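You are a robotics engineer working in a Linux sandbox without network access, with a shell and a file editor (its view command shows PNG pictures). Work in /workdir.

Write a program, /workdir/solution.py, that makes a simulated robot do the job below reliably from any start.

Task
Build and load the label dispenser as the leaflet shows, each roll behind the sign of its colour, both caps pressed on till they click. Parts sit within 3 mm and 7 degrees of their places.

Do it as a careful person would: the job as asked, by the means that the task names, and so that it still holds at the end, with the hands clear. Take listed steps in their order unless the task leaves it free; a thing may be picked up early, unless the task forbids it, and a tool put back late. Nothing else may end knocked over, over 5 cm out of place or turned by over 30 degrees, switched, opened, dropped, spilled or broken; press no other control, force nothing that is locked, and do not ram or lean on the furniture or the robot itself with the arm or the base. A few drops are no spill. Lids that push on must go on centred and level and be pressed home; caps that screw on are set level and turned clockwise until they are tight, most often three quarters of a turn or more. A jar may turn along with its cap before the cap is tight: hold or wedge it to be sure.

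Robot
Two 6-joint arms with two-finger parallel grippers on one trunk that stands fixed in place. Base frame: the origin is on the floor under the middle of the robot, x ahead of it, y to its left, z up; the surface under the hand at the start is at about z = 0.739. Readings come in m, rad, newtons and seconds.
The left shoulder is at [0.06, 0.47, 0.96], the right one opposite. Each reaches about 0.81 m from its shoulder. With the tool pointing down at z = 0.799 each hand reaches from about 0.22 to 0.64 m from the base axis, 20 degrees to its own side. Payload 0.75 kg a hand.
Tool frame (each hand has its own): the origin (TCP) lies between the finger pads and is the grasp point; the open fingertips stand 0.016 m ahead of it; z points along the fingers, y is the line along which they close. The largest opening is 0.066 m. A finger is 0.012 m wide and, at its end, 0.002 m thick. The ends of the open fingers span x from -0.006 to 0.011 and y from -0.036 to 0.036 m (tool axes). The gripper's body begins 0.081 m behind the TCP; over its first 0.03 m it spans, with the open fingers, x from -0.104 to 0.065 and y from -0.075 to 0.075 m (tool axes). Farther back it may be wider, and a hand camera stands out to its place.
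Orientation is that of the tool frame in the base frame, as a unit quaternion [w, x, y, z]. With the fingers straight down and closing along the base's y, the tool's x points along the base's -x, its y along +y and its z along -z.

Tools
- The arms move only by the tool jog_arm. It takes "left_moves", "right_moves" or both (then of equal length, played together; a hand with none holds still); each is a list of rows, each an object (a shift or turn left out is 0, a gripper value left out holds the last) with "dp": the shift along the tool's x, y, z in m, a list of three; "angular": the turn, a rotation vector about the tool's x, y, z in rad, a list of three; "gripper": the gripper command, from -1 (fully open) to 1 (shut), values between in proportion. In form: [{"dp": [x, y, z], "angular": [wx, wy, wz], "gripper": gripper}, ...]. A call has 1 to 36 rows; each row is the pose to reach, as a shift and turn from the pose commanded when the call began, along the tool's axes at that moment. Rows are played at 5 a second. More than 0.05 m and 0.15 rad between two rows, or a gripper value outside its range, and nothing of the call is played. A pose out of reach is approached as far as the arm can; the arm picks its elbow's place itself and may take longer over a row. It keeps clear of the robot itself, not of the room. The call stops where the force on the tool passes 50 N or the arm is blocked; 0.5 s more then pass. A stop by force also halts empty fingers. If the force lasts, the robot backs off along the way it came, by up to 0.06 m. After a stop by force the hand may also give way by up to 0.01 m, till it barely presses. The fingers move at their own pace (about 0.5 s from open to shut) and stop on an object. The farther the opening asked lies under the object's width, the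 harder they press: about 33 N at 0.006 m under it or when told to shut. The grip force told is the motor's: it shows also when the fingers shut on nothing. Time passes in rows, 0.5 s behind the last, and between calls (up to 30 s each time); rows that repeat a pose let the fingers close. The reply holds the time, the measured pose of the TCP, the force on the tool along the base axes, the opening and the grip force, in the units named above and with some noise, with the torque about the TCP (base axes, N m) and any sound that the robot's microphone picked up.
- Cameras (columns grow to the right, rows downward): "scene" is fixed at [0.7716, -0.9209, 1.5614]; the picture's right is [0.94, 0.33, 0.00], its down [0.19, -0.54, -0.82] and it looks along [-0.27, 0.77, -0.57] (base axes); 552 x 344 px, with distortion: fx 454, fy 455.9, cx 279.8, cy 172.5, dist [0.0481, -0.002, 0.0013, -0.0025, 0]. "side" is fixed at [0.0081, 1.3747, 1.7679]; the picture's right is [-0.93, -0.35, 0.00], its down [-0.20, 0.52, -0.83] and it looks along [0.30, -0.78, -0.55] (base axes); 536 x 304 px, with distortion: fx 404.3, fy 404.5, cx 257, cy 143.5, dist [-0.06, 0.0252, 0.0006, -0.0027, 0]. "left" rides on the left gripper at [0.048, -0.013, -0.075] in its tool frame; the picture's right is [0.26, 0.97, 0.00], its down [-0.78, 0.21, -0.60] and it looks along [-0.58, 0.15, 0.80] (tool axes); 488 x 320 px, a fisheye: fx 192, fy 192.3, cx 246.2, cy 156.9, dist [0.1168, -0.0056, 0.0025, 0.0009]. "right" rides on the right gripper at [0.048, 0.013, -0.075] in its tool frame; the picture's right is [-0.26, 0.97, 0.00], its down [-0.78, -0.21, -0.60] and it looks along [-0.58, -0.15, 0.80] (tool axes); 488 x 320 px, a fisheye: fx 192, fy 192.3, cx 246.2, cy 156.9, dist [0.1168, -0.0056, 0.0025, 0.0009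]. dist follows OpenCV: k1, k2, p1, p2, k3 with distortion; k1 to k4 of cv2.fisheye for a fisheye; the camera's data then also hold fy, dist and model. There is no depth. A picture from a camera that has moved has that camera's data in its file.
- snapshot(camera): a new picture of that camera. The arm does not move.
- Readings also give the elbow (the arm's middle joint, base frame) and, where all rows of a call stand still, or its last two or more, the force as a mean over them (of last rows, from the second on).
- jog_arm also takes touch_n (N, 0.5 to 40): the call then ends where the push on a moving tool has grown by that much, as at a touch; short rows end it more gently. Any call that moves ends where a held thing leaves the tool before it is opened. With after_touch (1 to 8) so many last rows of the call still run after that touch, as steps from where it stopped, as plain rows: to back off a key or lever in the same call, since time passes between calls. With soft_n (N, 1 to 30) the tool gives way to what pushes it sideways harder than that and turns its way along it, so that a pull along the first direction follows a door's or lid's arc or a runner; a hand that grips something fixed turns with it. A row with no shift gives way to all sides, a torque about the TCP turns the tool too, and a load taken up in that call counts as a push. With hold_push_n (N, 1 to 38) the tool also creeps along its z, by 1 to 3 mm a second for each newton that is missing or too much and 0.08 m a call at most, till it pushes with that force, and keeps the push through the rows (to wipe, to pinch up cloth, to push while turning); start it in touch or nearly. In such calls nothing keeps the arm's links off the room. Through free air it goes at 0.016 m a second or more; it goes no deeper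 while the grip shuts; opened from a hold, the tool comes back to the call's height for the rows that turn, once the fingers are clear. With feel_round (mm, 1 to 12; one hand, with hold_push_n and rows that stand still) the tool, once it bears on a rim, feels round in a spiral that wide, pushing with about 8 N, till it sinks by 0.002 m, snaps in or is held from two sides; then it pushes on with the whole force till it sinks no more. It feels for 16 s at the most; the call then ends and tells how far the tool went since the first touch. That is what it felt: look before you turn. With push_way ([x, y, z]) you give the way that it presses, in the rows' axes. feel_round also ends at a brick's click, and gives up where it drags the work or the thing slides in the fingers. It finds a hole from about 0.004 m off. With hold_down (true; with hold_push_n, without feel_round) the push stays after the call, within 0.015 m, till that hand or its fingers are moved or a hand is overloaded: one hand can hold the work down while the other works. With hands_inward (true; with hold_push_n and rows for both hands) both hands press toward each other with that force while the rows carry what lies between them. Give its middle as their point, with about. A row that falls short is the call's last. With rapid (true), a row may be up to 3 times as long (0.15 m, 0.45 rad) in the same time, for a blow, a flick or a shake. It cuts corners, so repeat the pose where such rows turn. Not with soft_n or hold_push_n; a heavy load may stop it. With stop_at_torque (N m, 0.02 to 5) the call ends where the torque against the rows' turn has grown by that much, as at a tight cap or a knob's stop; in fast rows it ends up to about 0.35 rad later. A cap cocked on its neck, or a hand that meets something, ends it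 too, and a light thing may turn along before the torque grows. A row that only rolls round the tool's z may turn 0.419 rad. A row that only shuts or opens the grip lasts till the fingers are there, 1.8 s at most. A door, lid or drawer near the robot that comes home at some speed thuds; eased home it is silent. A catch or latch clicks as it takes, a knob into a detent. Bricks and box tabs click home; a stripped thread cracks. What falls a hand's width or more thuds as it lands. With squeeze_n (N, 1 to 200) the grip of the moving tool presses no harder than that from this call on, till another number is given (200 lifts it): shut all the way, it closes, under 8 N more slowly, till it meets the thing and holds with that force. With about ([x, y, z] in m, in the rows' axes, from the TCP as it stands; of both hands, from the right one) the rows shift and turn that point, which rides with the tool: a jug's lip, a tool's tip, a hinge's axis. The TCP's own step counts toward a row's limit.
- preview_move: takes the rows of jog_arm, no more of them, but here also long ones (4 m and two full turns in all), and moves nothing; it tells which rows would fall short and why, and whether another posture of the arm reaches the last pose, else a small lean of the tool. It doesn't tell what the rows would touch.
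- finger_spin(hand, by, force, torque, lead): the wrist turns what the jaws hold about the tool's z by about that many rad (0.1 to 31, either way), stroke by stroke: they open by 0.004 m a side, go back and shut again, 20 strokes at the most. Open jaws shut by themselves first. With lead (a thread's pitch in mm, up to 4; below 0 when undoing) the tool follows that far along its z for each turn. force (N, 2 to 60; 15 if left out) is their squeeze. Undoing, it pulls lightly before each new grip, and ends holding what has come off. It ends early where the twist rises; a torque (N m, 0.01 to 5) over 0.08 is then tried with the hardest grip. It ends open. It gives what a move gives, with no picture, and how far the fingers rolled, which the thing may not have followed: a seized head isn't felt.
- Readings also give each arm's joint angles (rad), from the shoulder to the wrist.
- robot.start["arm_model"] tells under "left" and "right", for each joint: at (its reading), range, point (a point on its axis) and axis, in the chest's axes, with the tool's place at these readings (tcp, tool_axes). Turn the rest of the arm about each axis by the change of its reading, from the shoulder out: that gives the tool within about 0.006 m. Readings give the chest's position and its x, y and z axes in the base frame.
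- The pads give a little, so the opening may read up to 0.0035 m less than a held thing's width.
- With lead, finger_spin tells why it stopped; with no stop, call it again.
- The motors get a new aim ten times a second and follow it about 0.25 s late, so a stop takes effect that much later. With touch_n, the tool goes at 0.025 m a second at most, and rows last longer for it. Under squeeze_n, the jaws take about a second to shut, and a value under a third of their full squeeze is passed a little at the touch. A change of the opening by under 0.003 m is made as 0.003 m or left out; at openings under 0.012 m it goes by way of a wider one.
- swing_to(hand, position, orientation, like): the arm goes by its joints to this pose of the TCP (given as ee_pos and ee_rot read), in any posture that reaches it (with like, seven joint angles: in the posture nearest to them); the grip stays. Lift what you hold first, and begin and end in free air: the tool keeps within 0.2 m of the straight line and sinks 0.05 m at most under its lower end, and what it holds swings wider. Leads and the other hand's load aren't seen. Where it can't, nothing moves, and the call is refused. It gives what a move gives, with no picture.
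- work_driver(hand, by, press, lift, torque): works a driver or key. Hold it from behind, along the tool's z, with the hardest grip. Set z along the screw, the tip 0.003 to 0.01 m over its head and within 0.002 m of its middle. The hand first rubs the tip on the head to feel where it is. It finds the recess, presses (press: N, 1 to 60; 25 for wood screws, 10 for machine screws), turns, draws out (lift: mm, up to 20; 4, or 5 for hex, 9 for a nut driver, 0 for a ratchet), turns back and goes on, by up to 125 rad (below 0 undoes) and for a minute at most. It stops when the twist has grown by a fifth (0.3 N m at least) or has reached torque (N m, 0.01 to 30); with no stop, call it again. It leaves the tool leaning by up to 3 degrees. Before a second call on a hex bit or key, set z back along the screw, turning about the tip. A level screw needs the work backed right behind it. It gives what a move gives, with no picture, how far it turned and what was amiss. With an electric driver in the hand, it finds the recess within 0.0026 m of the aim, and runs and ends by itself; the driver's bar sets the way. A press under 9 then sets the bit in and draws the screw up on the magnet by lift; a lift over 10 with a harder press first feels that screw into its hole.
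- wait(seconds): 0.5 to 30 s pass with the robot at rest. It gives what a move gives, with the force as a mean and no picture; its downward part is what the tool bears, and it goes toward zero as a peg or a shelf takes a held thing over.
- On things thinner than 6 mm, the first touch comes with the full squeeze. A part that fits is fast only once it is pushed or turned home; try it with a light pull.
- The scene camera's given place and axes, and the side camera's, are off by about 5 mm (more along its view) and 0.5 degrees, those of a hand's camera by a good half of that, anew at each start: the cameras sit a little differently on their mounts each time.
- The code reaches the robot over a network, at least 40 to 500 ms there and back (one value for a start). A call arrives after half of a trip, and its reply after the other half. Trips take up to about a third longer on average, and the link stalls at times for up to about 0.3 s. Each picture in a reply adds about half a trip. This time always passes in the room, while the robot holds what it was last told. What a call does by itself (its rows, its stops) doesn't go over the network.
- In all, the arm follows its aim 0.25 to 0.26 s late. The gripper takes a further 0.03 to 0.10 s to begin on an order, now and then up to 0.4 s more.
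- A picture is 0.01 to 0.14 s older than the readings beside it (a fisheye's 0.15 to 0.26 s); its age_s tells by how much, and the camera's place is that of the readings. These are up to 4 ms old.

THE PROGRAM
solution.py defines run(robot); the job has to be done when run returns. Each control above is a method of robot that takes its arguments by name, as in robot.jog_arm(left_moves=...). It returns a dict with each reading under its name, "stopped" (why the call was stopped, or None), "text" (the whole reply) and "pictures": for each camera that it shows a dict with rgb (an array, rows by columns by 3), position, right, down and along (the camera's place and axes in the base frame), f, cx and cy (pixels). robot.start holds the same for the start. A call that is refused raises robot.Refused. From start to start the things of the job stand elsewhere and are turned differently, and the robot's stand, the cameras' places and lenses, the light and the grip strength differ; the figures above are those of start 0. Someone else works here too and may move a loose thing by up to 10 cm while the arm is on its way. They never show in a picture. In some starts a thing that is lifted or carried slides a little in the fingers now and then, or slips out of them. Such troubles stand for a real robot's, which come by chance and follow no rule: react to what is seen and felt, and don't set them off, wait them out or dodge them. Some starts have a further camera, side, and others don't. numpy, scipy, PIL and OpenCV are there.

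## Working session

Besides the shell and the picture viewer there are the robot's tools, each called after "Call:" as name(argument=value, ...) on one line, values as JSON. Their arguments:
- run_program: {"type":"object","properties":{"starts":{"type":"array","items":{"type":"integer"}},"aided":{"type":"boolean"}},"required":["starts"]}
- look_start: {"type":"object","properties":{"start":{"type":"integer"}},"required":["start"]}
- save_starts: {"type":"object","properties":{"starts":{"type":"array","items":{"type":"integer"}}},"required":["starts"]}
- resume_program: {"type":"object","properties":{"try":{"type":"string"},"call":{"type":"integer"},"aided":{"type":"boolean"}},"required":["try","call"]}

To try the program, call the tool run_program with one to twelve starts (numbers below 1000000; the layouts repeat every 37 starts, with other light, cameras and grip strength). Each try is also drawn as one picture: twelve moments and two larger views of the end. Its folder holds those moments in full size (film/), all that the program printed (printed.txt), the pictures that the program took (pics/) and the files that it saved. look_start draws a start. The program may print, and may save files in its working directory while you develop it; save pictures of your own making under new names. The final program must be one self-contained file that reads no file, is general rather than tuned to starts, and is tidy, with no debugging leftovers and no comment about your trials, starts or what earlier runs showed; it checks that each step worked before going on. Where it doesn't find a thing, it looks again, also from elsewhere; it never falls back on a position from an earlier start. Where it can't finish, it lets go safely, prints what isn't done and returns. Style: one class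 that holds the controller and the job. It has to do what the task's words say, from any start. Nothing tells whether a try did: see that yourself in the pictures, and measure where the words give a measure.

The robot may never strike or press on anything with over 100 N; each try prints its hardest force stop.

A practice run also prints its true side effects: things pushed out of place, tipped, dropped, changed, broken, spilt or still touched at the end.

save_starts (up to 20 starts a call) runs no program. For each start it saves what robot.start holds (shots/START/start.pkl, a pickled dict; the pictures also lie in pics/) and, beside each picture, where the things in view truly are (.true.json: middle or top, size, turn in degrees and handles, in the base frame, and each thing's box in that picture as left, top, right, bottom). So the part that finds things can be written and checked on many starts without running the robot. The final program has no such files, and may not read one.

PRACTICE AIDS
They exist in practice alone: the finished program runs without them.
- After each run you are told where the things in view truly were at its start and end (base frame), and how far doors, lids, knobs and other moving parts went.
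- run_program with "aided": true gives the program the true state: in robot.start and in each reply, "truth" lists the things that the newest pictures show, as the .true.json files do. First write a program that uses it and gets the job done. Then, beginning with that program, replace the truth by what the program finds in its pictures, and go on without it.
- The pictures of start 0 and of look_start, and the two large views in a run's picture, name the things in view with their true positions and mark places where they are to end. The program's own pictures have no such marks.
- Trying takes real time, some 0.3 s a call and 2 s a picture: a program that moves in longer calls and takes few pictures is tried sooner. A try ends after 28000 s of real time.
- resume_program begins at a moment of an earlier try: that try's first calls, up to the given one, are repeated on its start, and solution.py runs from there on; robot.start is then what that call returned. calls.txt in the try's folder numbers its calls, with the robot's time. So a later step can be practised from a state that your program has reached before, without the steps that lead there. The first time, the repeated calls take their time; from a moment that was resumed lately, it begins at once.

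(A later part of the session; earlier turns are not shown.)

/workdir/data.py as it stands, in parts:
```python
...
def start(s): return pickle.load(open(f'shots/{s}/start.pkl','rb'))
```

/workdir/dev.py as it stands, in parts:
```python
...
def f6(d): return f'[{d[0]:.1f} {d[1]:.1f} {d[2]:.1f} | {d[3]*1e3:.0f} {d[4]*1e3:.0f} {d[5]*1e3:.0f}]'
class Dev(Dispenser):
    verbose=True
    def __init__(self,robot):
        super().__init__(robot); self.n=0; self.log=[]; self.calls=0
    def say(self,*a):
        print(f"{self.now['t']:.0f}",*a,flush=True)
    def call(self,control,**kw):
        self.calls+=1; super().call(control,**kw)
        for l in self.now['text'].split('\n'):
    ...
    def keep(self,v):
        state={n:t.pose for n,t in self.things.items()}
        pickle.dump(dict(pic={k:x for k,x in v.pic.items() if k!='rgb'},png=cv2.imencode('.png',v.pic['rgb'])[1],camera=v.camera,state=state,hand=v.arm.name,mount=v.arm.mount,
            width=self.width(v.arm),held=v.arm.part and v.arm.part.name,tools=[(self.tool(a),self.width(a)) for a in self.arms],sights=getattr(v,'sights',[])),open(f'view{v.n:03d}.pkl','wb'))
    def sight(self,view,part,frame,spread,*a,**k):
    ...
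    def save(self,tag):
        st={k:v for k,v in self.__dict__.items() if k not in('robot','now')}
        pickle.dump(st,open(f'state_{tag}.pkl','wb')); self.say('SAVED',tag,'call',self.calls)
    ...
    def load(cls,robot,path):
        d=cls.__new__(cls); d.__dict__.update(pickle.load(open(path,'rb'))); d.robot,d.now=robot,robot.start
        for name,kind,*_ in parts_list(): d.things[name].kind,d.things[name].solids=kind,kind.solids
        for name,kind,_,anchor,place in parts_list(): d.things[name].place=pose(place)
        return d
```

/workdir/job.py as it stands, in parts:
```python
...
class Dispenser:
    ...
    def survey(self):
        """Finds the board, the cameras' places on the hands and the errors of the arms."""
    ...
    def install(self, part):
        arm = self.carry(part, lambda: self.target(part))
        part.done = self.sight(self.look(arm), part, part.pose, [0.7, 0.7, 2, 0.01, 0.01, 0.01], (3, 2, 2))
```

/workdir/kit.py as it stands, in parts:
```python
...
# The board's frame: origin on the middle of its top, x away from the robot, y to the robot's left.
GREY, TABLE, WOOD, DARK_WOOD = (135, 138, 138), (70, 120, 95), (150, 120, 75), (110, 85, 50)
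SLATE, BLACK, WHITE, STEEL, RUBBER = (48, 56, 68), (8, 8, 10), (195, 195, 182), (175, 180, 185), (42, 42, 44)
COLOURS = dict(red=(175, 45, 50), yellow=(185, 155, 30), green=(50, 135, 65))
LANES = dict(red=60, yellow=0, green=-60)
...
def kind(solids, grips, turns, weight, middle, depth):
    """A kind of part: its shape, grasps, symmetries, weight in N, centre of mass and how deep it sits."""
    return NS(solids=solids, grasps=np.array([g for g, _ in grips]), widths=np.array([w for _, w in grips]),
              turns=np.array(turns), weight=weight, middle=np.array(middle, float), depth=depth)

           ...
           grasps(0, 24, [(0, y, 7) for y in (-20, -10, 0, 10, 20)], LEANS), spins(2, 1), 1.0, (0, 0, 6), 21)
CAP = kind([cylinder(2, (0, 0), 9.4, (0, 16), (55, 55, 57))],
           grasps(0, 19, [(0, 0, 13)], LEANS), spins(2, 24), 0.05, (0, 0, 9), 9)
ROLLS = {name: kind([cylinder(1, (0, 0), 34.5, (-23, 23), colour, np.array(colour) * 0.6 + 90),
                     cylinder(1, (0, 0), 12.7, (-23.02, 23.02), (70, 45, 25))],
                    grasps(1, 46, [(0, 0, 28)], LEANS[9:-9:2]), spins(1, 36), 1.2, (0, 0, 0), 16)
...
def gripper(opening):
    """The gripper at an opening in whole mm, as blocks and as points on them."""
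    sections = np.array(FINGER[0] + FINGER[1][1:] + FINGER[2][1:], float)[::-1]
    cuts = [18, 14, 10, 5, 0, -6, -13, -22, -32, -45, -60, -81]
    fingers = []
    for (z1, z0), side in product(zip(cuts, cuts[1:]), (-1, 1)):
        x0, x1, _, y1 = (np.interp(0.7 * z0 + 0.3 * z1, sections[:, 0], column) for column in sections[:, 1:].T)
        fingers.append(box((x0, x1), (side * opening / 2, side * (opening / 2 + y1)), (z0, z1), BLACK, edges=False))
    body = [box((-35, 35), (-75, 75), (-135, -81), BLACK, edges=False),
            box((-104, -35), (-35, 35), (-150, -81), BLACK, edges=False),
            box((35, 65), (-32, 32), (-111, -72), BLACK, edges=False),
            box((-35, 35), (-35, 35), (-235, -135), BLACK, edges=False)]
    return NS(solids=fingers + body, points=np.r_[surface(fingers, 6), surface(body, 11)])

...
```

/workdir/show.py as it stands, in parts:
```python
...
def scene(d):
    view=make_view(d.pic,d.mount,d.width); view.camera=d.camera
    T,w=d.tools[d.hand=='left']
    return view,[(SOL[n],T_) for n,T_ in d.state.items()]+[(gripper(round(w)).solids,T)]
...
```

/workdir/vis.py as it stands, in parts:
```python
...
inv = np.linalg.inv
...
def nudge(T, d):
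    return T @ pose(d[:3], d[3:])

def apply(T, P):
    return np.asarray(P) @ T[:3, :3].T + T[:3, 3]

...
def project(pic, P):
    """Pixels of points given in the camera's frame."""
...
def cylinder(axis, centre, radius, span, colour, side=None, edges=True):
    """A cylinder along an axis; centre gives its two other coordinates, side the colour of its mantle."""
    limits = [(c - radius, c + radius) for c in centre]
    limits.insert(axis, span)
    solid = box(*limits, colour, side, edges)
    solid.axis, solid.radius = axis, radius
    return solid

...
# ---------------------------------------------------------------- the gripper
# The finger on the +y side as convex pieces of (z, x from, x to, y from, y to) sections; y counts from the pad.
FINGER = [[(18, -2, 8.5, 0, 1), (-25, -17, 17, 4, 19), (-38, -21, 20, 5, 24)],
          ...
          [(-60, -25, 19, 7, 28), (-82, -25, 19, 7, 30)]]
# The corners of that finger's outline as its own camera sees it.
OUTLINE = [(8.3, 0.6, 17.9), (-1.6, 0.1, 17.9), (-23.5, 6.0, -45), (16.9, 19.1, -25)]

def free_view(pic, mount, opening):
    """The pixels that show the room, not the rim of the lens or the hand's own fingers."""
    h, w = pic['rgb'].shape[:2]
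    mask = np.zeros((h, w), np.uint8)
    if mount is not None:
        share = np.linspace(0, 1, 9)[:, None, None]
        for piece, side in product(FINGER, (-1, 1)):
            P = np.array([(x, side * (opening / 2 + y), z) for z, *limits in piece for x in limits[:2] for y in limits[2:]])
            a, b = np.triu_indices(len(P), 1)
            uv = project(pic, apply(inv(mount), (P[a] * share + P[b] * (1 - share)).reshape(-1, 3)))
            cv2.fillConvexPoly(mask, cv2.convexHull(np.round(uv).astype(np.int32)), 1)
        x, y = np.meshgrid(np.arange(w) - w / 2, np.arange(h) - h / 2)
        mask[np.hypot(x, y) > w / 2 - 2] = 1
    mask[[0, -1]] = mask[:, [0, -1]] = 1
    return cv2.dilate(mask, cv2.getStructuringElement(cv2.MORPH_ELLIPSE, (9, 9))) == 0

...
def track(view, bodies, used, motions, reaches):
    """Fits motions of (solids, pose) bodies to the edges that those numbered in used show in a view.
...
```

View /workdir/v/a.png

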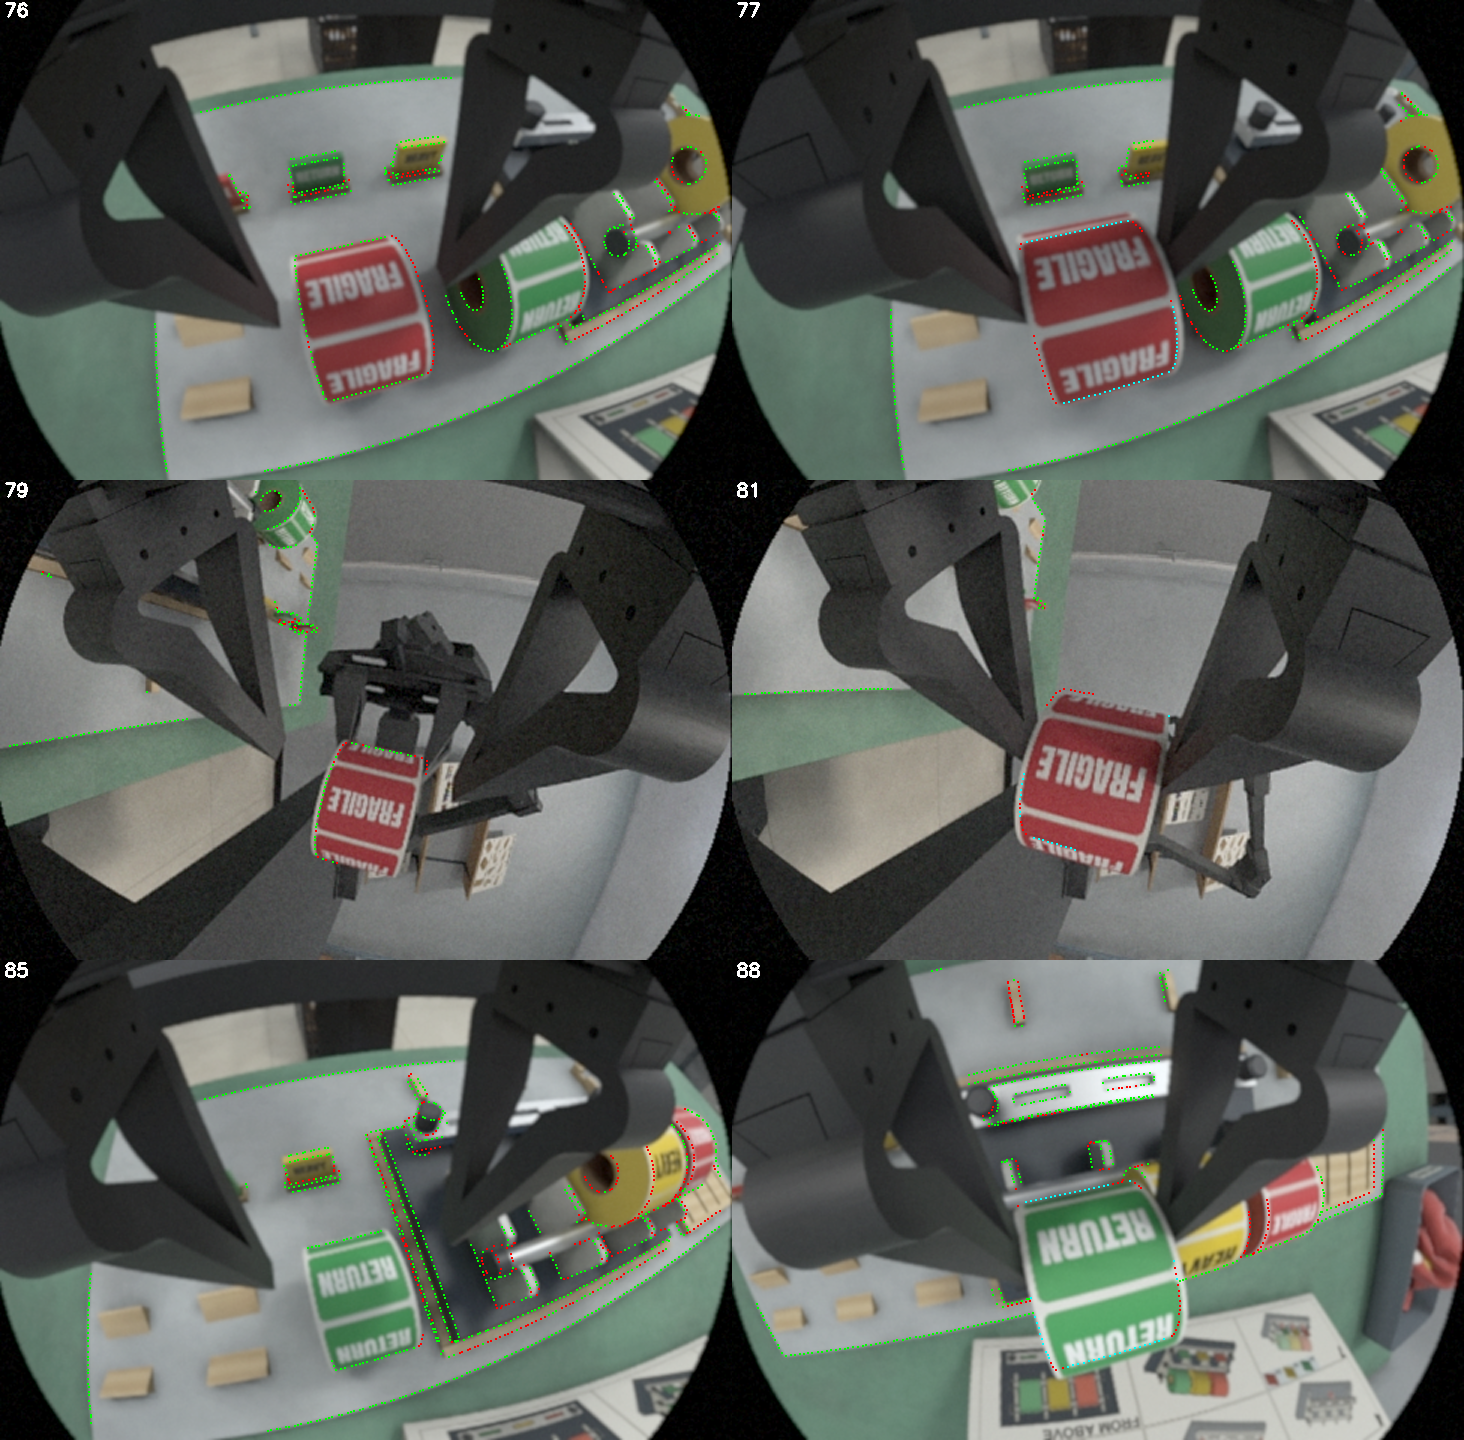

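```bash
cd /workdir && python3 - <<'E'
s=open('kit.py').read()
s=s.replace("(135, 138, 138), (70, 120, 95), (150, 120, 75), (110, 85, 50)","(132, 135, 135), (75, 115, 92), (165, 140, 100), (100, 85, 60)")
s=s.replace("(48, 56, 68), (8, 8, 10), (195, 195, 182), (175, 180, 185), (42, 42, 44)","(50, 57, 66), (8, 8, 10), (185, 185, 175), (185, 186, 188), (44, 45, 46)")
s=s.replace("red=(175, 45, 50), yellow=(185, 155, 30), green=(50, 135, 65)","red=(170, 55, 58), yellow=(185, 157, 45), green=(58, 128, 68)")
s=s.replace("""kind([cylinder(1, (0, 0), 34.5, (-23, 23), colour, np.array(colour) * 0.6 + 90),
""","""kind([cylinder(1, (0, 0), 34.5, (-23, 23), colour, (205, 205, 200)),
                     cylinder(1, (0, 0), 34.52, (-20.9, 20.9), colour),
""").replace("(70, 45, 25)","(55, 40, 25)").replace("(55, 55, 57)","RUBBER")
s=s.replace("(z0, z1), BLACK","(z0, z1), RUBBER").replace("-81), BLACK","-81), RUBBER").replace("-72), BLACK","-72), RUBBER").replace("-135), BLACK","-135), RUBBER")
open('kit.py','w').write(s)
s=open('vis.py').read()
a=s.index("# The finger on the +y"); b=s.index("# The corners of that")
s=s[:a]+'''# The finger on the +y side as (z, x from, x to, y from, y to) sections; y counts from the pad.
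FINGER = np.array([(-82, -25, 19, 7, 30), (-60, -27, 20, 7, 28), (-54, -27, 25, 7, 28), (-45, -24, 25, 6, 26),
                   (-38, -21, 20, 5, 24), (-25, -17, 17, 4, 19), (18, -2, 8.5, 0, 1)], float)
'''+s[b:]
a=s.index("        share = np.linspace(0, 1, 9)"); b=s.index("        x, y = np.meshgrid(np.arange(w) - w / 2")
s=s[:a]+'''        share = np.linspace(0, 1, 5)[:, None, None]
        a, b = np.triu_indices(8, 1)
        for ends, side in product(zip(SLICES, SLICES[1:]), (-1, 1)):
            P = np.array([(x, side * (opening / 2 + y), z) for z in ends for x in finger(z)[:2] for y in finger(z)[2:]])
            uv = project(pic, apply(inv(mount), (P[a] * share + P[b] * (1 - share)).reshape(-1, 3)))
            cv2.fillConvexPoly(mask, cv2.convexHull(np.round(uv).astype(np.int32)), 1)
'''+s[b:]
s=s.replace("def free_view(","""SLICES = (18, 14, 10, 5, 0, -6, -13, -25, -38, -45, -54, -60, -82)

def finger(z):
    return [np.interp(z, FINGER[:, 0], column) for column in FINGER[:, 1:].T]

def free_view(""").replace("(16.9, 19.1, -25)]\n\nSLICES","(16.9, 19.1, -25)]\nSLICES").replace("(9, 9))) == 0","(5, 5))) == 0")
open('vis.py','w').write(s)
s=open('kit.py').read()
s=s.replace("""    sections = np.array(FINGER[0] + FINGER[1][1:] + FINGER[2][1:], float)[::-1]
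    cuts = [18, 14, 10, 5, 0, -6, -13, -22, -32, -45, -60, -81]
""","").replace("zip(cuts, cuts[1:])","zip(SLICES, SLICES[1:])").replace("(np.interp(0.7 * z0 + 0.3 * z1, sections[:, 0], column) for column in sections[:, 1:].T)","finger(0.7 * z0 + 0.3 * z1)")
open('kit.py','w').write(s)
s=open('dev.py').read()
s=s.replace("""        super().__init__(robot); self.n=0""","""        super().__init__(Spy(robot)); self.n=0""")
s=s.replace("class Dev(Dispenser):","""class Spy:
    def __init__(s,r): s.r=r; s.truth=r.start.get('truth')
    def __getattr__(s,k): return getattr(s.r,k)
    def snapshot(s,**k):
        o=s.r.snapshot(**k); s.truth=o.get('truth'); return o
class Dev(Dispenser):""")
s=s.replace("d.robot,d.now=robot,robot.start","d.robot,d.now=Spy(robot),robot.start")
s=s.replace("sights=getattr(v,'sights',[]))","sights=getattr(v,'sights',[]),truth=self.robot.truth,origin=nudge(self.origin,self.errors[:6]),t=self.now['t'])")
open('dev.py','w').write(s)
E
cat > resight.py <<'E'
# resight.py run [pattern] : redo the stored sights with the present models
import sys
from show import *
from dev import f6
for f in sorted(glob.glob(f'runs/{sys.argv[1]}*/view*.pkl')):
    n=int(f[-7:-4]); d=load(sys.argv[1],n)
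    for name,before,frame,spread in d.sights:
        if len(sys.argv)>2 and sys.argv[2] not in name: continue
        view,bodies=scene(d); k=list(d.state).index(name); bodies[k]=(bodies[k][0],before)
        fit=track(view,bodies,[k],[([k],frame,np.diag(spread))],(12,3,2,2))
        print(n,name,'held' if d.held==name else '',fit.seen,round(fit.match,2),f6(fit.twists[0]),'sd',np.sqrt(np.diag(fit.cov))[:3].round(1))
E
python3 resight.py 012 ' roll' | head -32; python3 resight.py 012 sign
```

```text
65 yellow roll  138 0.9 [-1.2 -0.1 1.0 | 1 0 -2] sd [0.2 0.2 0.3]
66 yellow roll  155 0.76 [-0.0 0.0 0.5 | 0 0 -0] sd [0.1 0.1 0.2]
67 yellow roll held 120 0.57 [0.1 -0.0 -2.4 | 2 9 4] sd [1.2 0.1 0.4]
68 yellow roll held 77 0.61 [1.5 0.0 -1.2 | 0 27 2] sd [1.2 0.1 0.3]
69 yellow roll  93 0.95 [0.1 0.2 -0.3 | 4 0 -1] sd [0.2 0.4 0.6]
70 yellow roll  104 0.95 [-0.5 -0.2 -0.2 | 2 -0 0] sd [0.2 0.2 0.4]
71 yellow roll held 63 0.92 [-0.0 -0.3 -0.8 | 0 -6 -2] sd [1.1 0.1 0.5]
72 yellow roll held 123 0.92 [0.2 -0.2 -1.2 | 1 -5 -1] sd [1.1 0.1 0.5]
73 yellow roll held 122 0.93 [-0.0 -0.2 -0.2 | 1 -2 -0] sd [0.7 0.1 0.3]
74 yellow roll  120 0.91 [-0.8 -0.2 -1.8 | 1 -0 2] sd [0.3 0.2 0.4]
75 red roll  138 0.91 [-0.3 0.1 0.9 | 2 0 -2] sd [0.2 0.2 0.3]
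76 red roll  156 0.73 [0.0 -1.9 0.6 | 1 -0 -0] sd [0.1 0.1 0.2]
77 red roll held 125 0.79 [0.3 0.0 -0.6 | 1 6 -1] sd [1.1 0.1 0.3]
78 red roll held 57 0.88 [1.2 0.2 -6.4 | -1 6 1] sd [1.3 0.1 0.5]
79 red roll  107 0.85 [1.7 0.2 5.2 | -4 0 -1] sd [0.5 0.4 0.4]
80 red roll  124 0.83 [-0.6 -2.0 0.9 | -7 0 -1] sd [0.3 0.2 0.3]
81 red roll held 89 0.69 [-0.5 -0.3 1.2 | 1 -6 1] sd [1.2 0.1 0.3]
82 red roll held 125 0.79 [3.1 0.1 -1.9 | -1 48 4] sd [1.2 0.1 0.4]
83 red roll held 121 0.77 [0.2 -0.1 -0.4 | 1 2 1] sd [0.7 0.1 0.3]
84 red roll  120 0.95 [1.1 0.1 -0.5 | -1 0 1] sd [0.4 0.2 0.2]
85 green roll  139 0.89 [0.2 -0.6 0.7 | 1 0 -1] sd [0.2 0.2 0.3]
86 green roll  158 0.69 [-0.3 -1.7 0.6 | 1 -0 -4] sd [0.1 0.1 0.2]
87 green roll held 125 0.87 [1.1 0.0 -1.9 | 0 19 -1] sd [1.2 0.1 0.2]
88 green roll held 128 0.85 [-0.1 0.1 -0.3 | -2 -2 1] sd [1.1 0.1 0.2]
89 green roll held 125 0.84 [1.9 -0.3 -3.3 | 2 31 -4] sd [0.7 0.1 0.2]
90 green roll  147 0.79 [-1.2 1.2 1.5 | -6 0 1] sd [0.2 0.2 0.4]
91 red sign  56 0.39 [-0.2 -0.2 0.0 | -0 2 0] sd [0.2 0.8 0.5]
92 red sign  57 0.4 [-0.1 -0.0 0.0 | -0 0 1] sd [0.2 0.7 0.2]
93 red sign held 27 0.66 [-1.2 -0.0 0.8 | 4 3 -2] sd [0.9 0.2 1.3]
94 red sign held 27 0.78 [-0.2 -0.0 0.5 | 3 -2 -1] sd [0.9 0.2 1.2]
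95 red sign held 26 0.7 [-0.0 0.0 0.3 | 1 7 -3] sd [0.6 0.2 1. ]
96 red sign  44 0.68 [-1.4 0.1 -0.5 | 0 -6 -8] sd [0.3 0.7 0.8]
97 yellow sign  47 0.72 [0.1 -0.5 0.0 | 0 0 -1] sd [0.2 0.5 0.5]
98 yellow sign  54 0.65 [-0.0 -0.2 -0.0 | 0 0 -1] sd [0.1 0.4 0.2]
99 yellow sign held 34 0.73 [-0.1 -0.0 0.3 | 1 -9 -1] sd [0.5 0.2 1.2]
100 yellow sign held 34 0.94 [-0.2 0.0 0.4 | 1 3 1] sd [0.5 0.2 1.2]
101 yellow sign held 33 0.91 [0.0 -0.1 -0.5 | 1 11 -1] sd [0.4 0.2 0.9]
102 yellow sign  35 0.97 [0.1 0.1 -0.7 | -1 1 -0] sd [0.3 0.4 1.6]
103 green sign  37 0.43 [1.3 2.4 -0.0 | -0 0 7] sd [0.3 0.5 0.5]
104 green sign  42 0.4 [2.0 0.5 0.0 | -0 0 1] sd [0.2 0.6 0.2]
105 green sign held 17 0.47 [-1.4 0.1 0.9 | -1 -16 -1] sd [0.5 0.2 1.1]
106 green sign held 17 0.44 [-0.8 0.0 0.5 | 1 -7 1] sd [0.8 0.2 1.3]
107 green sign held 16 0.37 [-0.1 -0.1 -0.5 | 0 12 -1] sd [0.4 0.3 0.8]
108 green sign  28 0.68 [0.2 0.0 -0.2 | -1 2 -2] sd [0.4 0.5 1.6]
```

```bash
cd /workdir && cat > solution.py <<'E'
import sys; sys.path.insert(0,'/workdir')
from dev import *
def run(robot):
    t=time.time(); d=Dev(robot); d.survey(); d.save(0)
    for k,p in enumerate(d.parts):
        try: d.install(p); d.save(k+1)
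        except Exception as e:
            d.say('TROUBLE',repr(e)); traceback.print_exc(); d.robot.snapshot(camera='scene'); d.calls+=1
            if any(a.part for a in d.arms): break
    print('\n'*1500,'wall',time.time()-t,'cpu',time.process_time())
E
```

```text
(no output)
```

Call:
run_program(starts=[1,2,3,6], aided=true)

```text
start 1: the program ran to its end; ended at 719 s after 412 calls; force stops 0; side effects: none; picture: runs/013_start1/film.png
truly, at the start (base frame, m): divider plate middle [0.486, 0.271, 0.774], turned -95.0 degrees; divider plate middle [0.482, 0.226, 0.774], turned -95.0 degrees; divider plate middle [0.478, 0.181, 0.774], turned -95.0 degrees; divider plate middle [0.474, 0.136, 0.774], turned -95.0 degrees; roller middle [0.308, 0.218, 0.763], turned -95.0 degrees; roller middle [0.364, 0.213, 0.763], turned -95.0 degrees; sticker roll middle [0.445, -0.321, 0.781], turned -95.0 degrees; lane sign middle [0.333, -0.386, 0.764], turned -95.0 degrees; sticker roll middle [0.437, -0.405, 0.781], turned -95.0 degrees; lane sign middle [0.346, -0.237, 0.764], turned -95.0 degrees; sticker roll middle [0.452, -0.236, 0.781], turned -95.0 degrees; lane sign middle [0.34, -0.311, 0.764], turned -95.0 degrees; guide bar middle [0.278, -0.04, 0.761], turned -95.0 degrees; push cap middle [0.266, -0.24, 0.756], turned -95.0 degrees; push cap middle [0.26, -0.31, 0.756], turned -95.0 degrees; dispenser kit board middle [0.383, -0.049, 0.749], turned -95.0 degrees
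truly, at the end (base frame, m): divider plate middle [0.455, 0.036, 0.78], turned -95.0 degrees; divider plate middle [0.45, -0.023, 0.78], turned -95.0 degrees; divider plate middle [0.444, -0.086, 0.78], turned -95.0 degrees; divider plate middle [0.439, -0.145, 0.78], turned 85.0 degrees; roller middle [0.474, -0.056, 0.798], turned -95.0 degrees; roller middle [0.421, -0.051, 0.798], turned -95.0 degrees; sticker roll middle [0.453, 0.012, 0.828], turned -95.0 degrees; lane sign middle [0.365, 0.014, 0.795], turned -95.0 degrees; sticker roll middle [0.447, -0.054, 0.831], turned -141.0 degrees; lane sign middle [0.36, -0.047, 0.795], turned -95.0 degrees; sticker roll middle [0.442, -0.116, 0.828], turned -95.0 degrees; lane sign middle [0.34, -0.311, 0.764], turned -95.0 degrees; guide bar middle [0.36, -0.047, 0.781], turned -95.0 degrees; push cap middle [0.368, 0.051, 0.796], turned 175.0 degrees; push cap middle [0.35, -0.145, 0.796], turned -80.0 degrees; dispenser base middle [0.423, -0.053, 0.771], turned -95.0 degrees
 base [-0.5 -0.5 -0.0 | -0 -0 -1] w 35.7
719     sight green sign False 53 0.45 [1.6 -0.1 0.0 | -0 -1 6] at [-20.0 -265.0 0.0 | 0 0 0]
719 TROUBLE RuntimeError('the green sign is not where it was')
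Traceback (most recent call last):
  File "solution.py", line 6, in run
    try: d.install(p); d.save(k+1)
         ~~~~~~~~~^^^
  File "/workdir/job.py", line 484, in install
    arm = self.carry(part, lambda: self.target(part))
  File "/workdir/job.py", line 472, in carry
    self.take(plan.arm, part, plan.grasp, plan.width)
    ~~~~~~~~~^^^^^^^^^^^^^^^^^^^^^^^^^^^^^^^^^^^^^^^^
  File "/workdir/dev.py", line 58, in take
    super().take(arm,part,grasp,width); self.say('  TOOK',part.name,f'w {self.width(arm):.1f}','slip',f6(twist(inv(part.hold)@inv(grasp))))
    ~~~~~~~~~~~~^^^^^^^^^^^^^^^^^^^^^^
  File "/workdir/job.py", line 376, in take
    raise RuntimeError(f'the {part.name} is not where it was')
RuntimeError: the green sign is not where it was




























































































































































































































































































































































































































































































































































































































































































































































































































































































































































































































































































































































































































































































































































































































































































































































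 wall 716.8019275665283 cpu 51.675404113

start 2: the program ran to its end; ended at 466 s after 181 calls; force stops 0; side effects: ld roller0 is still touched; picture: runs/013_start2/film.png
truly, at the start (base frame, m): divider plate middle [0.549, 0.319, 0.772], turned -86.0 degrees; divider plate middle [0.552, 0.274, 0.772], turned -86.0 degrees; divider plate middle [0.555, 0.229, 0.772], turned -86.0 degrees; divider plate middle [0.558, 0.184, 0.772], turned -86.0 degrees; roller middle [0.381, 0.241, 0.761], turned -86.0 degrees; roller middle [0.437, 0.245, 0.761], turned -86.0 degrees; sticker roll middle [0.596, -0.272, 0.779], turned -86.0 degrees; lane sign middle [0.495, -0.353, 0.762], turned -86.0 degrees; sticker roll middle [0.601, -0.356, 0.779], turned -86.0 degrees; lane sign middle [0.486, -0.203, 0.762], turned -86.0 degrees; sticker roll middle [0.59, -0.187, 0.779], turned -86.0 degrees; lane sign middle [0.491, -0.278, 0.762], turned -86.0 degrees; guide bar middle [0.39, -0.019, 0.759], turned -86.0 degrees; push cap middle [0.392, -0.202, 0.754], turned 68.0 degrees; push cap middle [0.398, -0.281, 0.754], turned 99.0 degrees; dispenser kit board middle [0.495, -0.012, 0.747], turned -86.0 degrees
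truly, at the end (base frame, m): divider plate middle [0.553, 0.08, 0.778], turned -87.0 degrees; divider plate middle [0.557, 0.021, 0.778], turned -86.0 degrees; divider plate middle [0.561, -0.038, 0.778], turned 94.0 degrees; divider plate middle [0.565, -0.098, 0.778], turned 93.0 degrees; roller middle [0.308, -0.002, 0.928], turned 98.0 degrees; roller middle [0.437, 0.245, 0.761], turned -87.0 degrees; sticker roll middle [0.596, -0.272, 0.78], turned -87.0 degrees; lane sign middle [0.495, -0.353, 0.762], turned -87.0 degrees; sticker roll middle [0.601, -0.356, 0.78], turned -87.0 degrees; lane sign middle [0.486, -0.203, 0.762], turned -87.0 degrees; sticker roll middle [0.591, -0.187, 0.78], turned -87.0 degrees; lane sign middle [0.491, -0.278, 0.762], turned -87.0 degrees; guide bar middle [0.39, -0.019, 0.759], turned -87.0 degrees; push cap middle [0.392, -0.202, 0.754], turned 68.0 degrees; push cap middle [0.398, -0.281, 0.754], turned 99.0 degrees; dispenser kit board middle [0.495, -0.012, 0.747], turned -87.0 degrees
4 | -0 -1 0] base [0.1 -0.2 -0.1 | -0 0 -1] w 26.6
447     sight far roller True 22 0.45 [0.3 0.2 -0.3 | -3 -0 -3] at [-186.2 21.8 182.0 | -1560 51 -56]
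449     settle [0.1 0.3 0.2 | 0 1 5]
465   look 45 r 345 0.89 [0.2 -0.2 -0.3 | 0 1 0] base [-0.0 -0.2 -0.1 | -0 0 -1] w 10.9
465     sight far roller True 12 0.92 [-0.4 -0.0 -0.6 | 0 -37 0] at [-185.8 21.3 181.3 | -1595 52 -50]
465   TOOK far roller w 10.9 slip [0.0 -0.6 0.6 | 36 -0 -0]
465 plan far roller 0.2s cost inf
465 TROUBLE RuntimeError('no hand can bring the far roller to its place')
Traceback (most recent call last):
  File "solution.py", line 6, in run
    try: d.install(p); d.save(k+1)
         ~~~~~~~~~^^^
  File "/workdir/job.py", line 484, in install
    arm = self.carry(part, lambda: self.target(part))
  File "/workdir/job.py", line 481, in carry
    raise RuntimeError(f'no hand can bring the {part.name} to its place')
RuntimeError: no hand can bring the far roller to its place




























































































































































































































































































































































































































































































































































































































































































































































































































































































































































































































































































































































































































































































































































































































































































































































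 wall 406.40828943252563 cpu 30.485431054

start 3: the program ran to its end; ended at 757 s after 411 calls; force stops 0; side effects: none; picture: runs/013_start3/film.png
truly, at the start (base frame, m): divider plate middle [0.493, 0.258, 0.783], turned -94.0 degrees; divider plate middle [0.49, 0.214, 0.783], turned -94.0 degrees; divider plate middle [0.486, 0.169, 0.783], turned -94.0 degrees; divider plate middle [0.483, 0.124, 0.783], turned -94.0 degrees; roller middle [0.315, 0.204, 0.772], turned -94.0 degrees; roller middle [0.371, 0.2, 0.772], turned -94.0 degrees; sticker roll middle [0.46, -0.333, 0.791], turned -94.0 degrees; lane sign middle [0.35, -0.401, 0.773], turned -94.0 degrees; sticker roll middle [0.454, -0.418, 0.791], turned -94.0 degrees; lane sign middle [0.361, -0.251, 0.773], turned -94.0 degrees; sticker roll middle [0.466, -0.248, 0.791], turned -94.0 degrees; lane sign middle [0.356, -0.326, 0.773], turned -94.0 degrees; guide bar middle [0.29, -0.055, 0.77], turned -94.0 degrees; push cap middle [0.28, -0.255, 0.765], turned -94.0 degrees; push cap middle [0.275, -0.325, 0.765], turned -94.0 degrees; dispenser base middle [0.434, -0.066, 0.78], turned -94.0 degrees
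truly, at the end (base frame, m): divider plate middle [0.465, 0.023, 0.789], turned -94.0 degrees; divider plate middle [0.461, -0.037, 0.789], turned -94.0 degrees; divider plate middle [0.456, -0.099, 0.789], turned 86.0 degrees; divider plate middle [0.452, -0.157, 0.789], turned 86.0 degrees; roller middle [0.485, -0.07, 0.807], turned -94.0 degrees; roller middle [0.432, -0.067, 0.807], turned -94.0 degrees; sticker roll middle [0.463, -0.003, 0.838], turned -94.0 degrees; lane sign middle [0.374, -0.002, 0.804], turned -94.0 degrees; sticker roll middle [0.443, -0.063, 0.838], turned -94.0 degrees; lane sign middle [0.37, -0.062, 0.804], turned -94.0 degrees; sticker roll middle [0.454, -0.127, 0.838], turned -94.0 degrees; lane sign middle [0.356, -0.326, 0.773], turned -94.0 degrees; guide bar middle [0.37, -0.062, 0.79], turned -94.0 degrees; push cap middle [0.377, 0.037, 0.805], turned 176.0 degrees; push cap middle [0.364, -0.159, 0.806], turned -74.0 degrees; dispenser base middle [0.434, -0.066, 0.78], turned -94.0 degrees
1] base [-1.2 -0.7 0.1 | -1 0 -3] w 35.8
757     sight green sign False 41 0.4 [-1.6 -0.1 -0.0 | 0 0 -2] at [-20.0 -265.0 0.0 | 0 0 0]
757 TROUBLE RuntimeError('the green sign is not where it was')
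Traceback (most recent call last):
  File "solution.py", line 6, in run
    try: d.install(p); d.save(k+1)
         ~~~~~~~~~^^^
  File "/workdir/job.py", line 484, in install
    arm = self.carry(part, lambda: self.target(part))
  File "/workdir/job.py", line 472, in carry
    self.take(plan.arm, part, plan.grasp, plan.width)
    ~~~~~~~~~^^^^^^^^^^^^^^^^^^^^^^^^^^^^^^^^^^^^^^^^
  File "/workdir/dev.py", line 58, in take
    super().take(arm,part,grasp,width); self.say('  TOOK',part.name,f'w {self.width(arm):.1f}','slip',f6(twist(inv(part.hold)@inv(grasp))))
    ~~~~~~~~~~~~^^^^^^^^^^^^^^^^^^^^^^
  File "/workdir/job.py", line 376, in take
    raise RuntimeError(f'the {part.name} is not where it was')
RuntimeError: the green sign is not where it was




























































































































































































































































































































































































































































































































































































































































































































































































































































































































































































































































































































































































































































































































































































































































































































































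 wall 789.2418859004974 cpu 52.016594531

start 6: the program ran to its end; ended at 866 s after 362 calls; force stops 0; side effects: ld roll green is still touched; picture: runs/013_start6/film.png
truly, at the start (base frame, m): divider plate middle [0.609, 0.342, 0.789], turned -90.0 degrees; divider plate middle [0.608, 0.297, 0.789], turned -90.0 degrees; divider plate middle [0.608, 0.252, 0.789], turned -90.0 degrees; divider plate middle [0.608, 0.207, 0.789], turned -90.0 degrees; roller middle [0.435, 0.275, 0.778], turned -90.0 degrees; roller middle [0.491, 0.275, 0.778], turned -90.0 degrees; sticker roll middle [0.615, -0.251, 0.796], turned -90.0 degrees; lane sign middle [0.509, -0.325, 0.779], turned -90.0 degrees; sticker roll middle [0.614, -0.336, 0.796], turned -90.0 degrees; lane sign middle [0.51, -0.175, 0.779], turned -90.0 degrees; sticker roll middle [0.615, -0.166, 0.796], turned -90.0 degrees; lane sign middle [0.51, -0.25, 0.779], turned -90.0 degrees; guide bar middle [0.426, 0.015, 0.776], turned -90.0 degrees; push cap middle [0.43, -0.185, 0.771], turned -90.0 degrees; push cap middle [0.43, -0.255, 0.771], turned -90.0 degrees; dispenser kit board middle [0.531, 0.015, 0.764], turned -90.0 degrees
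truly, at the end (base frame, m): divider plate middle [0.596, 0.104, 0.795], turned -90.0 degrees; divider plate middle [0.598, 0.044, 0.801], turned -90.0 degrees; divider plate middle [0.595, -0.016, 0.795], turned 90.0 degrees; divider plate middle [0.595, -0.076, 0.795], turned 90.0 degrees; roller middle [0.435, 0.275, 0.778], turned -90.0 degrees; roller middle [0.569, 0.013, 0.814], turned -90.0 degrees; sticker roll middle [0.761, 0.079, 0.785], turned -107.0 degrees; lane sign middle [0.509, -0.325, 0.779], turned -90.0 degrees; sticker roll middle [0.744, 0.021, 0.784], turned -106.0 degrees; lane sign middle [0.51, -0.175, 0.779], turned -90.0 degrees; sticker roll middle [0.614, -0.166, 0.818], turned -90.0 degrees; lane sign middle [0.51, -0.25, 0.779], turned -90.0 degrees; guide bar middle [0.508, 0.014, 0.796], turned -90.0 degrees; push cap middle [0.508, 0.113, 0.811], turned 14.0 degrees; push cap middle [0.507, -0.083, 0.811], turned 60.0 degrees; dispenser base middle [0.571, 0.014, 0.786], turned -90.0 degrees
r 761 0.91 [0.2 -0.3 -0.1 | 2 1 0] base [0.5 0.2 -0.1 | 0 -0 -1] w 59.8
859     sight green roll True 158 0.89 [-0.2 -0.1 0.5 | 1 0 -3] at [85.7 -180.4 36.0 | 2 0 -4]
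861     settle [0.1 -0.8 1.6 | 1 1 4]
865   look 87 r 653 0.9 [0.1 0.3 -0.0 | -1 -0 -2] base [0.4 0.2 -0.1 | 0 -0 -1] w 45.4
865     sight green roll True 134 0.89 [0.5 0.1 -0.5 | 1 5 -2] at [83.8 -180.9 57.9 | 2 5 0]
865   TOOK green roll w 45.4 slip [0.9 0.1 -0.2 | 0 -0 -2]
865 plan green roll 0.0s cost inf
865 TROUBLE RuntimeError('no hand can bring the green roll to its place')
Traceback (most recent call last):
  File "solution.py", line 6, in run
    try: d.install(p); d.save(k+1)
         ~~~~~~~~~^^^
  File "/workdir/job.py", line 484, in install
    arm = self.carry(part, lambda: self.target(part))
  File "/workdir/job.py", line 481, in carry
    raise RuntimeError(f'no hand can bring the {part.name} to its place')
RuntimeError: no hand can bring the green roll to its place




























































































































































































































































































































































































































































































































































































































































































































































































































































































































































































































































































































































































































































































































































































































































































































































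 wall 837.320469379425 cpu 70.50975312
```

```bash
cd /workdir && for s in 1 3; do echo == $s; grep -e LOWER -e False -e TROUBLE -e 'plan.*roll ' runs/013_start$s/printed.txt | cut -c1-190; done; echo; sed -n '/plan yellow roll/,/SAVED/p' runs/013_start1/printed.txt | cut -c1-150 | grep -v settle | head -24
```

```text
== 1
145   LOWER 11:(0.0 1.4 12.5 F4) 7:(-0.8 -0.4 7.7 F4) 3:(-0.2 -0.2 4.3 F3) 0:(-0.1 -0.0 1.0 F9)  -5 -3 2]
193   LOWER 10:(-1.6 -0.2 8.3 F1) 7:(-1.5 0.1 5.5 F2) 4:(-1.2 -0.0 3.2 F4) 0:(-0.7 0.0 1.9 F5)  2 1 -4]
229   LOWER 11:(-1.2 0.6 7.4 F1) 7:(-1.1 0.8 6.6 F-4) 4:(-1.2 0.8 1.8 F4) -0:(-0.4 -0.2 1.9 F8)  4 1 3]
250     sight divider 4 False 78 0.3 [0.7 -0.3 0.3 | 19 8 1] at [79.3 326.6 25.1 | 4 -4 3]
264   LOWER 11:(-0.8 -0.4 9.0 F1) 7:(-0.7 -0.4 7.0 F3) 4:(-0.9 -0.4 2.8 F3) -0:(-0.5 -0.7 0.4 F4)  -0 -0 -2]
303   LOWER 10:(-0.0 0.7 10.0 F2) 7:(-0.4 1.3 4.3 F3) 3:(-0.1 1.2 1.3 F3) -0:(0.9 -0.5 2.9 F-5) STIR2:(0.9 0.9 1.3 F-5) -0:(0.7 -0.1 1.2 F4)  -2 -4 -5]
309     sight far roller False 11 0.82 [0.1 0.1 -1.0 | 3 -0 2] at [89.5 -0.3 51.3 | 0 -524 0]
338   LOWER 11:(-0.2 -1.0 12.9 F3) 7:(-0.7 -0.3 7.4 F3) 4:(-0.0 0.0 3.1 F3) 0:(0.4 0.1 -0.1 F5)  1 -3 0]
343     sight near roller False 10 1.0 [0.1 -0.0 0.3 | -1 -0 1] at [37.7 0.4 51.3 | -0 -524 -1]
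378   LOWER 20:(-0.4 0.0 19.9 F1) 16:(0.3 0.4 18.5 F4) 13:(0.5 0.5 13.8 F3) 9:(-0.5 -0.7 8.8 F3) 6:(-0.8 -0.3 6.5 F2) 2:(-0.9 -0.1 1.7 F1) 0:(-0.3 0.7 0.6 F2)  2 -1 -0]
427   LOWER 8:(-0.2 -0.2 8.4 F4) 4:(-0.2 -0.5 6.4 F7) 1:(-0.2 -0.6 1.1 F7) 0:(-0.4 -0.5 1.0 F-1)  -5 4 2]
474   LOWER 8:(-0.1 0.3 9.3 F7) 4:(0.9 1.5 6.8 F5) 0:(1.2 1.8 2.2 F4) 0:(1.0 1.7 1.6 F5)  3 -6 -1]
482 plan yellow roll 0.0s cost 0.2 right at [ 0.  0. 28.] dir [9.9 0. ] cam 82
495 plan yellow roll 0.0s cost 0.2 right at [ 0.4  0.  26.5] dir [9.5 0.3] cam 82
515   LOWER 15:(-2.2 -1.2 12.6 F3) 11:(-0.0 -0.5 11.3 F-2) 7:(-0.4 -1.5 7.6 F3) 4:(-1.1 -1.3 3.0 F3) 1:(-0.6 -0.4 1.5 F3) -0:(-0.4 -0.6 1.3 F3)  -2 4 -0]
520 plan red roll 0.4s cost 6.4 right at [ 0.  0. 28.] dir [9.9 0. ] cam 82
535 plan red roll 0.2s cost 6.5 right at [-0.7 -0.  27.7] dir [10.1  0.3] cam 82
558   LOWER 15:(0.5 0.7 15.8 F-2) 11:(-1.2 0.4 9.8 F0) 7:(-0.8 0.4 9.6 F-1) 4:(0.4 1.1 5.0 F3) 0:(0.6 0.5 1.8 F4) 0:(0.4 3.5 1.6 F3)  10 -6 5]
562     sight red roll False 116 0.34 [0.5 -1.5 0.9 | 9 0 1] at [64.0 59.7 82.4 | 0 -175 0]
562 plan green roll 0.5s cost 3.9 right at [ 0.  0. 28.] dir [-0.  0.] cam 75
578 plan green roll 0.0s cost 2.2 right at [-0.5  0.  30.2] dir [0.2 0.1] cam 75
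595   LOWER 14:(0.1 -0.0 15.2 F3) 11:(0.2 0.2 10.9 F4) 8:(0.5 -1.8 4.8 F3) 4:(-0.4 -2.1 1.6 F1) 1:(-0.5 -1.0 1.2 F-2) 0:(0.8 1.1 1.4 F2)  6 -4 -2]
645   LOWER 7:(-0.1 -0.8 6.4 F3) 4:(0.1 -0.5 3.9 F4) 1:(0.1 -0.8 1.5 F4) 0:(0.1 -0.8 1.4 F4)  -2 1 2]
695   LOWER 7:(0.2 0.8 7.5 F5) 4:(-0.9 -0.9 1.6 F2) 1:(-0.3 0.5 1.0 F-4) 0:(-0.1 -0.2 -0.3 F3)  -1 0 2]
719     sight green sign False 53 0.45 [1.6 -0.1 0.0 | -0 -1 6] at [-20.0 -265.0 0.0 | 0 0 0]
719 TROUBLE RuntimeError('the green sign is not where it was')
== 3
147   LOWER 11:(-0.2 0.1 11.2 F3) 7:(-1.0 -0.2 6.4 F4) 4:(-0.3 -0.3 4.2 F4) -0:(-0.0 0.2 0.2 F3)  0 -0 2]
250   LOWER 11:(-0.5 -0.3 10.2 F2) 7:(-0.3 0.0 7.5 F2) 4:(-0.3 -0.2 3.8 F4) -0:(-0.3 -0.2 -0.5 F2)  -1 3 3]
299   LOWER 10:(-0.1 -0.0 10.2 F3) 7:(0.0 0.2 6.6 F2) 3:(0.1 -0.3 3.1 F3) -0:(0.6 -0.6 0.9 F4)  0 -5 -1]
312     sight divider 4 False 105 0.4 [0.0 -0.0 -0.0 | 0 -0 -1] at [74.4 327.4 -0.0 | 0 -0 0]
318     sight divider 4 False 74 0.41 [0.3 -0.4 -0.2 | 23 18 -1] at [73.2 327.7 24.0 | 5 5 -7]
332   LOWER 11:(0.9 -1.1 11.0 F5) 7:(-0.4 -0.3 6.9 F3) 3:(-0.7 -0.3 4.0 F2) 0:(0.2 -1.2 1.4 F5)  0 -2 -1]
350     sight far roller False 10 0.8 [-0.1 -0.0 0.0 | 0 3 1] at [-96.4 259.3 40.5 | 1 -6 -9]
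356     sight far roller False 10 0.9 [-0.3 -0.0 -0.2 | 0 -1 1] at [86.9 1.0 88.8 | 7 -522 -6]
358     sight far roller False 10 0.9 [-0.1 -0.0 -0.1 | 0 -2 1] at [88.1 0.3 69.7 | 2 -512 -2]
367   LOWER 10:(0.3 0.6 9.6 F3) 7:(-0.3 0.1 6.1 F3) 3:(-0.1 -0.1 2.7 F3) -0:(-0.2 0.4 -1.0 F5)  4 1 -2]
372     sight far roller False 8 1.0 [-0.1 0.0 -0.3 | 1 -0 -3] at [90.9 0.2 51.4 | -1 -524 -4]
399   LOWER 11:(-0.2 -0.2 9.9 F4) 7:(1.0 1.6 5.9 F-6) 4:(0.2 0.4 3.4 F3) 0:(0.8 0.3 0.8 F3)  -3 -2 2]
404     sight near roller False 9 1.0 [0.0 0.0 -0.1 | 1 -0 -0] at [37.9 0.3 51.4 | -0 -524 -0]
435   LOWER 19:(-0.1 0.1 21.6 F6) 16:(0.6 0.9 21.4 F9) STIR21:(0.5 -0.1 21.4 F2)  2 -4 2]
446   LOWER 19:(0.2 0.5 21.4 F4) 16:(0.5 2.5 18.3 F2) 13:(0.5 2.4 14.5 F3) 9:(0.2 2.3 12.5 F2) STIR12:(0.5 2.4 11.6 F-1)  4 -6 -2]
500   LOWER 7:(0.2 -1.1 6.1 F1) 4:(-0.2 -1.2 2.6 F2) 1:(0.3 -0.8 1.6 F3) -0:(0.5 -0.6 1.3 F10)  -2 1 -3]
543   LOWER 8:(0.6 0.7 8.1 F3) 4:(1.1 1.6 5.2 F3) 1:(0.9 1.5 1.8 F3) 0:(0.9 1.5 1.6 F6)  4 -4 -1]
558 plan yellow roll 0.1s cost 0.6 right at [ 0.  0. 28.] dir [9.9 0. ] cam 82
571 plan yellow roll 0.0s cost 0.1 right at [ 0.3  0.1 28.4] dir [ 9.5 -0.2] cam 82
589   LOWER 14:(-0.4 -0.8 12.5 F2) 11:(-0.1 -0.2 10.4 F2) 8:(-0.8 -0.6 5.5 F2) 4:(-0.5 -0.4 2.7 F3) 1:(-0.0 0.3 1.8 F8) 0:(-0.1 0.4 1.8 F7)  4 1 0]
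594 plan red roll 0.4s cost 6.2 right at [ 0.  0. 28.] dir [-0.  0.] cam 75
606 plan red roll 0.2s cost 6.3 right at [-0.8  0.2 28.4] dir [-0.1  0.4] cam 75
628   LOWER 15:(-2.0 1.4 12.6 F3) 11:(-1.9 1.4 10.2 F4) 7:(-1.9 1.1 6.5 F3) 4:(-2.1 1.5 3.4 F4) 0:(-1.5 1.7 2.8 F6) 0:(-0.8 1.9 2.2 F3)  3 -3 4]
633     sight red roll False 130 0.45 [0.4 -1.2 -1.1 | 4 -0 -2] at [64.2 59.6 82.4 | -0 -349 1]
633 plan green roll 0.3s cost 3.1 right at [ 0.  0. 28.] dir [-0.  0.] cam 75
644 plan green roll 0.0s cost 3.1 right at [-1.5  0.2 28.4] dir [0.1 0.2] cam 75
660   LOWER 14:(0.5 0.3 14.9 F3) 11:(-0.0 -0.5 9.9 F2) 7:(0.4 0.0 8.9 F3) 4:(-0.4 -0.8 4.3 F2) 0:(1.2 -0.2 2.1 F1) 0:(0.3 -0.2 0.2 F6)  3 -3 0]
689     sight red sign False 60 0.34 [-1.6 -0.1 0.0 | 0 -1 -0] at [-17.9 -340.1 0.0 | -0 0 0]
711   LOWER 7:(0.2 -0.7 7.4 F3) 4:(-0.1 -1.2 3.3 F2) 1:(0.1 -0.8 0.3 F3)  1 0 0]
745   LOWER 8:(0.5 -0.6 7.2 F3) 4:(0.2 -0.7 4.3 F2) 0:(0.8 0.2 1.6 F2) 0:(0.8 0.2 1.6 F4)  4 0 -1]
757     sight green sign False 41 0.4 [-1.6 -0.1 -0.0 | 0 0 -2] at [-20.0 -265.0 0.0 | 0 0 0]
757 TROUBLE RuntimeError('the green sign is not where it was')

482 plan yellow roll 0.0s cost 0.2 right at [ 0.  0. 28.] dir [9.9 0. ] cam 82
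487   look 65 r 515 0.91 [0.2 0.9 -0.3 | 2 3 -2] base [1.5 -1.0 0.1 | 0 -0 4] w 65.6
487     sight yellow roll True 134 0.98 [-0.4 -0.3 0.9 | 1 0 -1] at [84.6 -350.3 35.4 | 1 0 -1]
489   look 66 r 438 0.92 [0.1 -0.4 0.4 | -1 0 0] base [1.7 -0.9 0.1 | 0 -0 2] w 59.8
489     sight yellow roll True 154 0.95 [0.1 0.1 0.4 | 0 0 0] at [84.7 -350.3 35.9 | 1 0 -1]
495   look 67 r 414 0.92 [-0.3 0.3 0.3 | -1 -0 2] base [1.8 -0.6 0.1 | 0 -0 1] w 45.6
495     sight yellow roll True 125 0.84 [0.5 0.0 -0.5 | 2 8 4] at [84.1 -351.3 60.1 | 6 -2 3]
495   TOOK yellow roll w 45.6 slip [0.1 -0.1 -1.5 | -2 10 3]
495 plan yellow roll 0.0s cost 0.2 right at [ 0.4  0.  26.5] dir [9.5 0.3] cam 82
503   look 68 r 694 0.87 [0.6 -0.2 -0.4 | 3 -4 -0] base [1.2 -0.0 0.1 | 0 -0 1] w 45.6
503     sight yellow roll True 122 0.86 [0.5 0.1 -0.2 | -2 7 -0] at [64.9 0.1 127.1 | -5 2 7]
504   look 69 r 679 0.86 [0.0 -0.2 0.3 | -0 -0 0] base [1.2 0.1 0.1 | 0 -0 1] w 45.6
504     sight yellow roll True 126 0.9 [0.0 0.0 0.2 | -1 1 -1] at [66.9 -0.7 110.9 | -5 3 2]
515   LOWER 15:(-2.2 -1.2 12.6 F3) 11:(-0.0 -0.5 11.3 F-2) 7:(-0.4 -1.5 7.6 F3) 4:(-1.1 -1.3 3.0 F3) 1:(-0.6 -0.4 1.5 F3) -0:(-0.4 -0.6 1.3 F3)  -2 4 
520   look 70 r 693 0.86 [0.0 0.2 -0.1 | 0 -0 -1] base [1.1 0.1 0.1 | 0 -0 0] w 52.7
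520     sight yellow roll True 128 0.92 [-0.4 -0.1 1.4 | -0 0 -1] at [64.8 0.1 83.8 | -0 -0 -1]
520 SAVED 10 call 299
```

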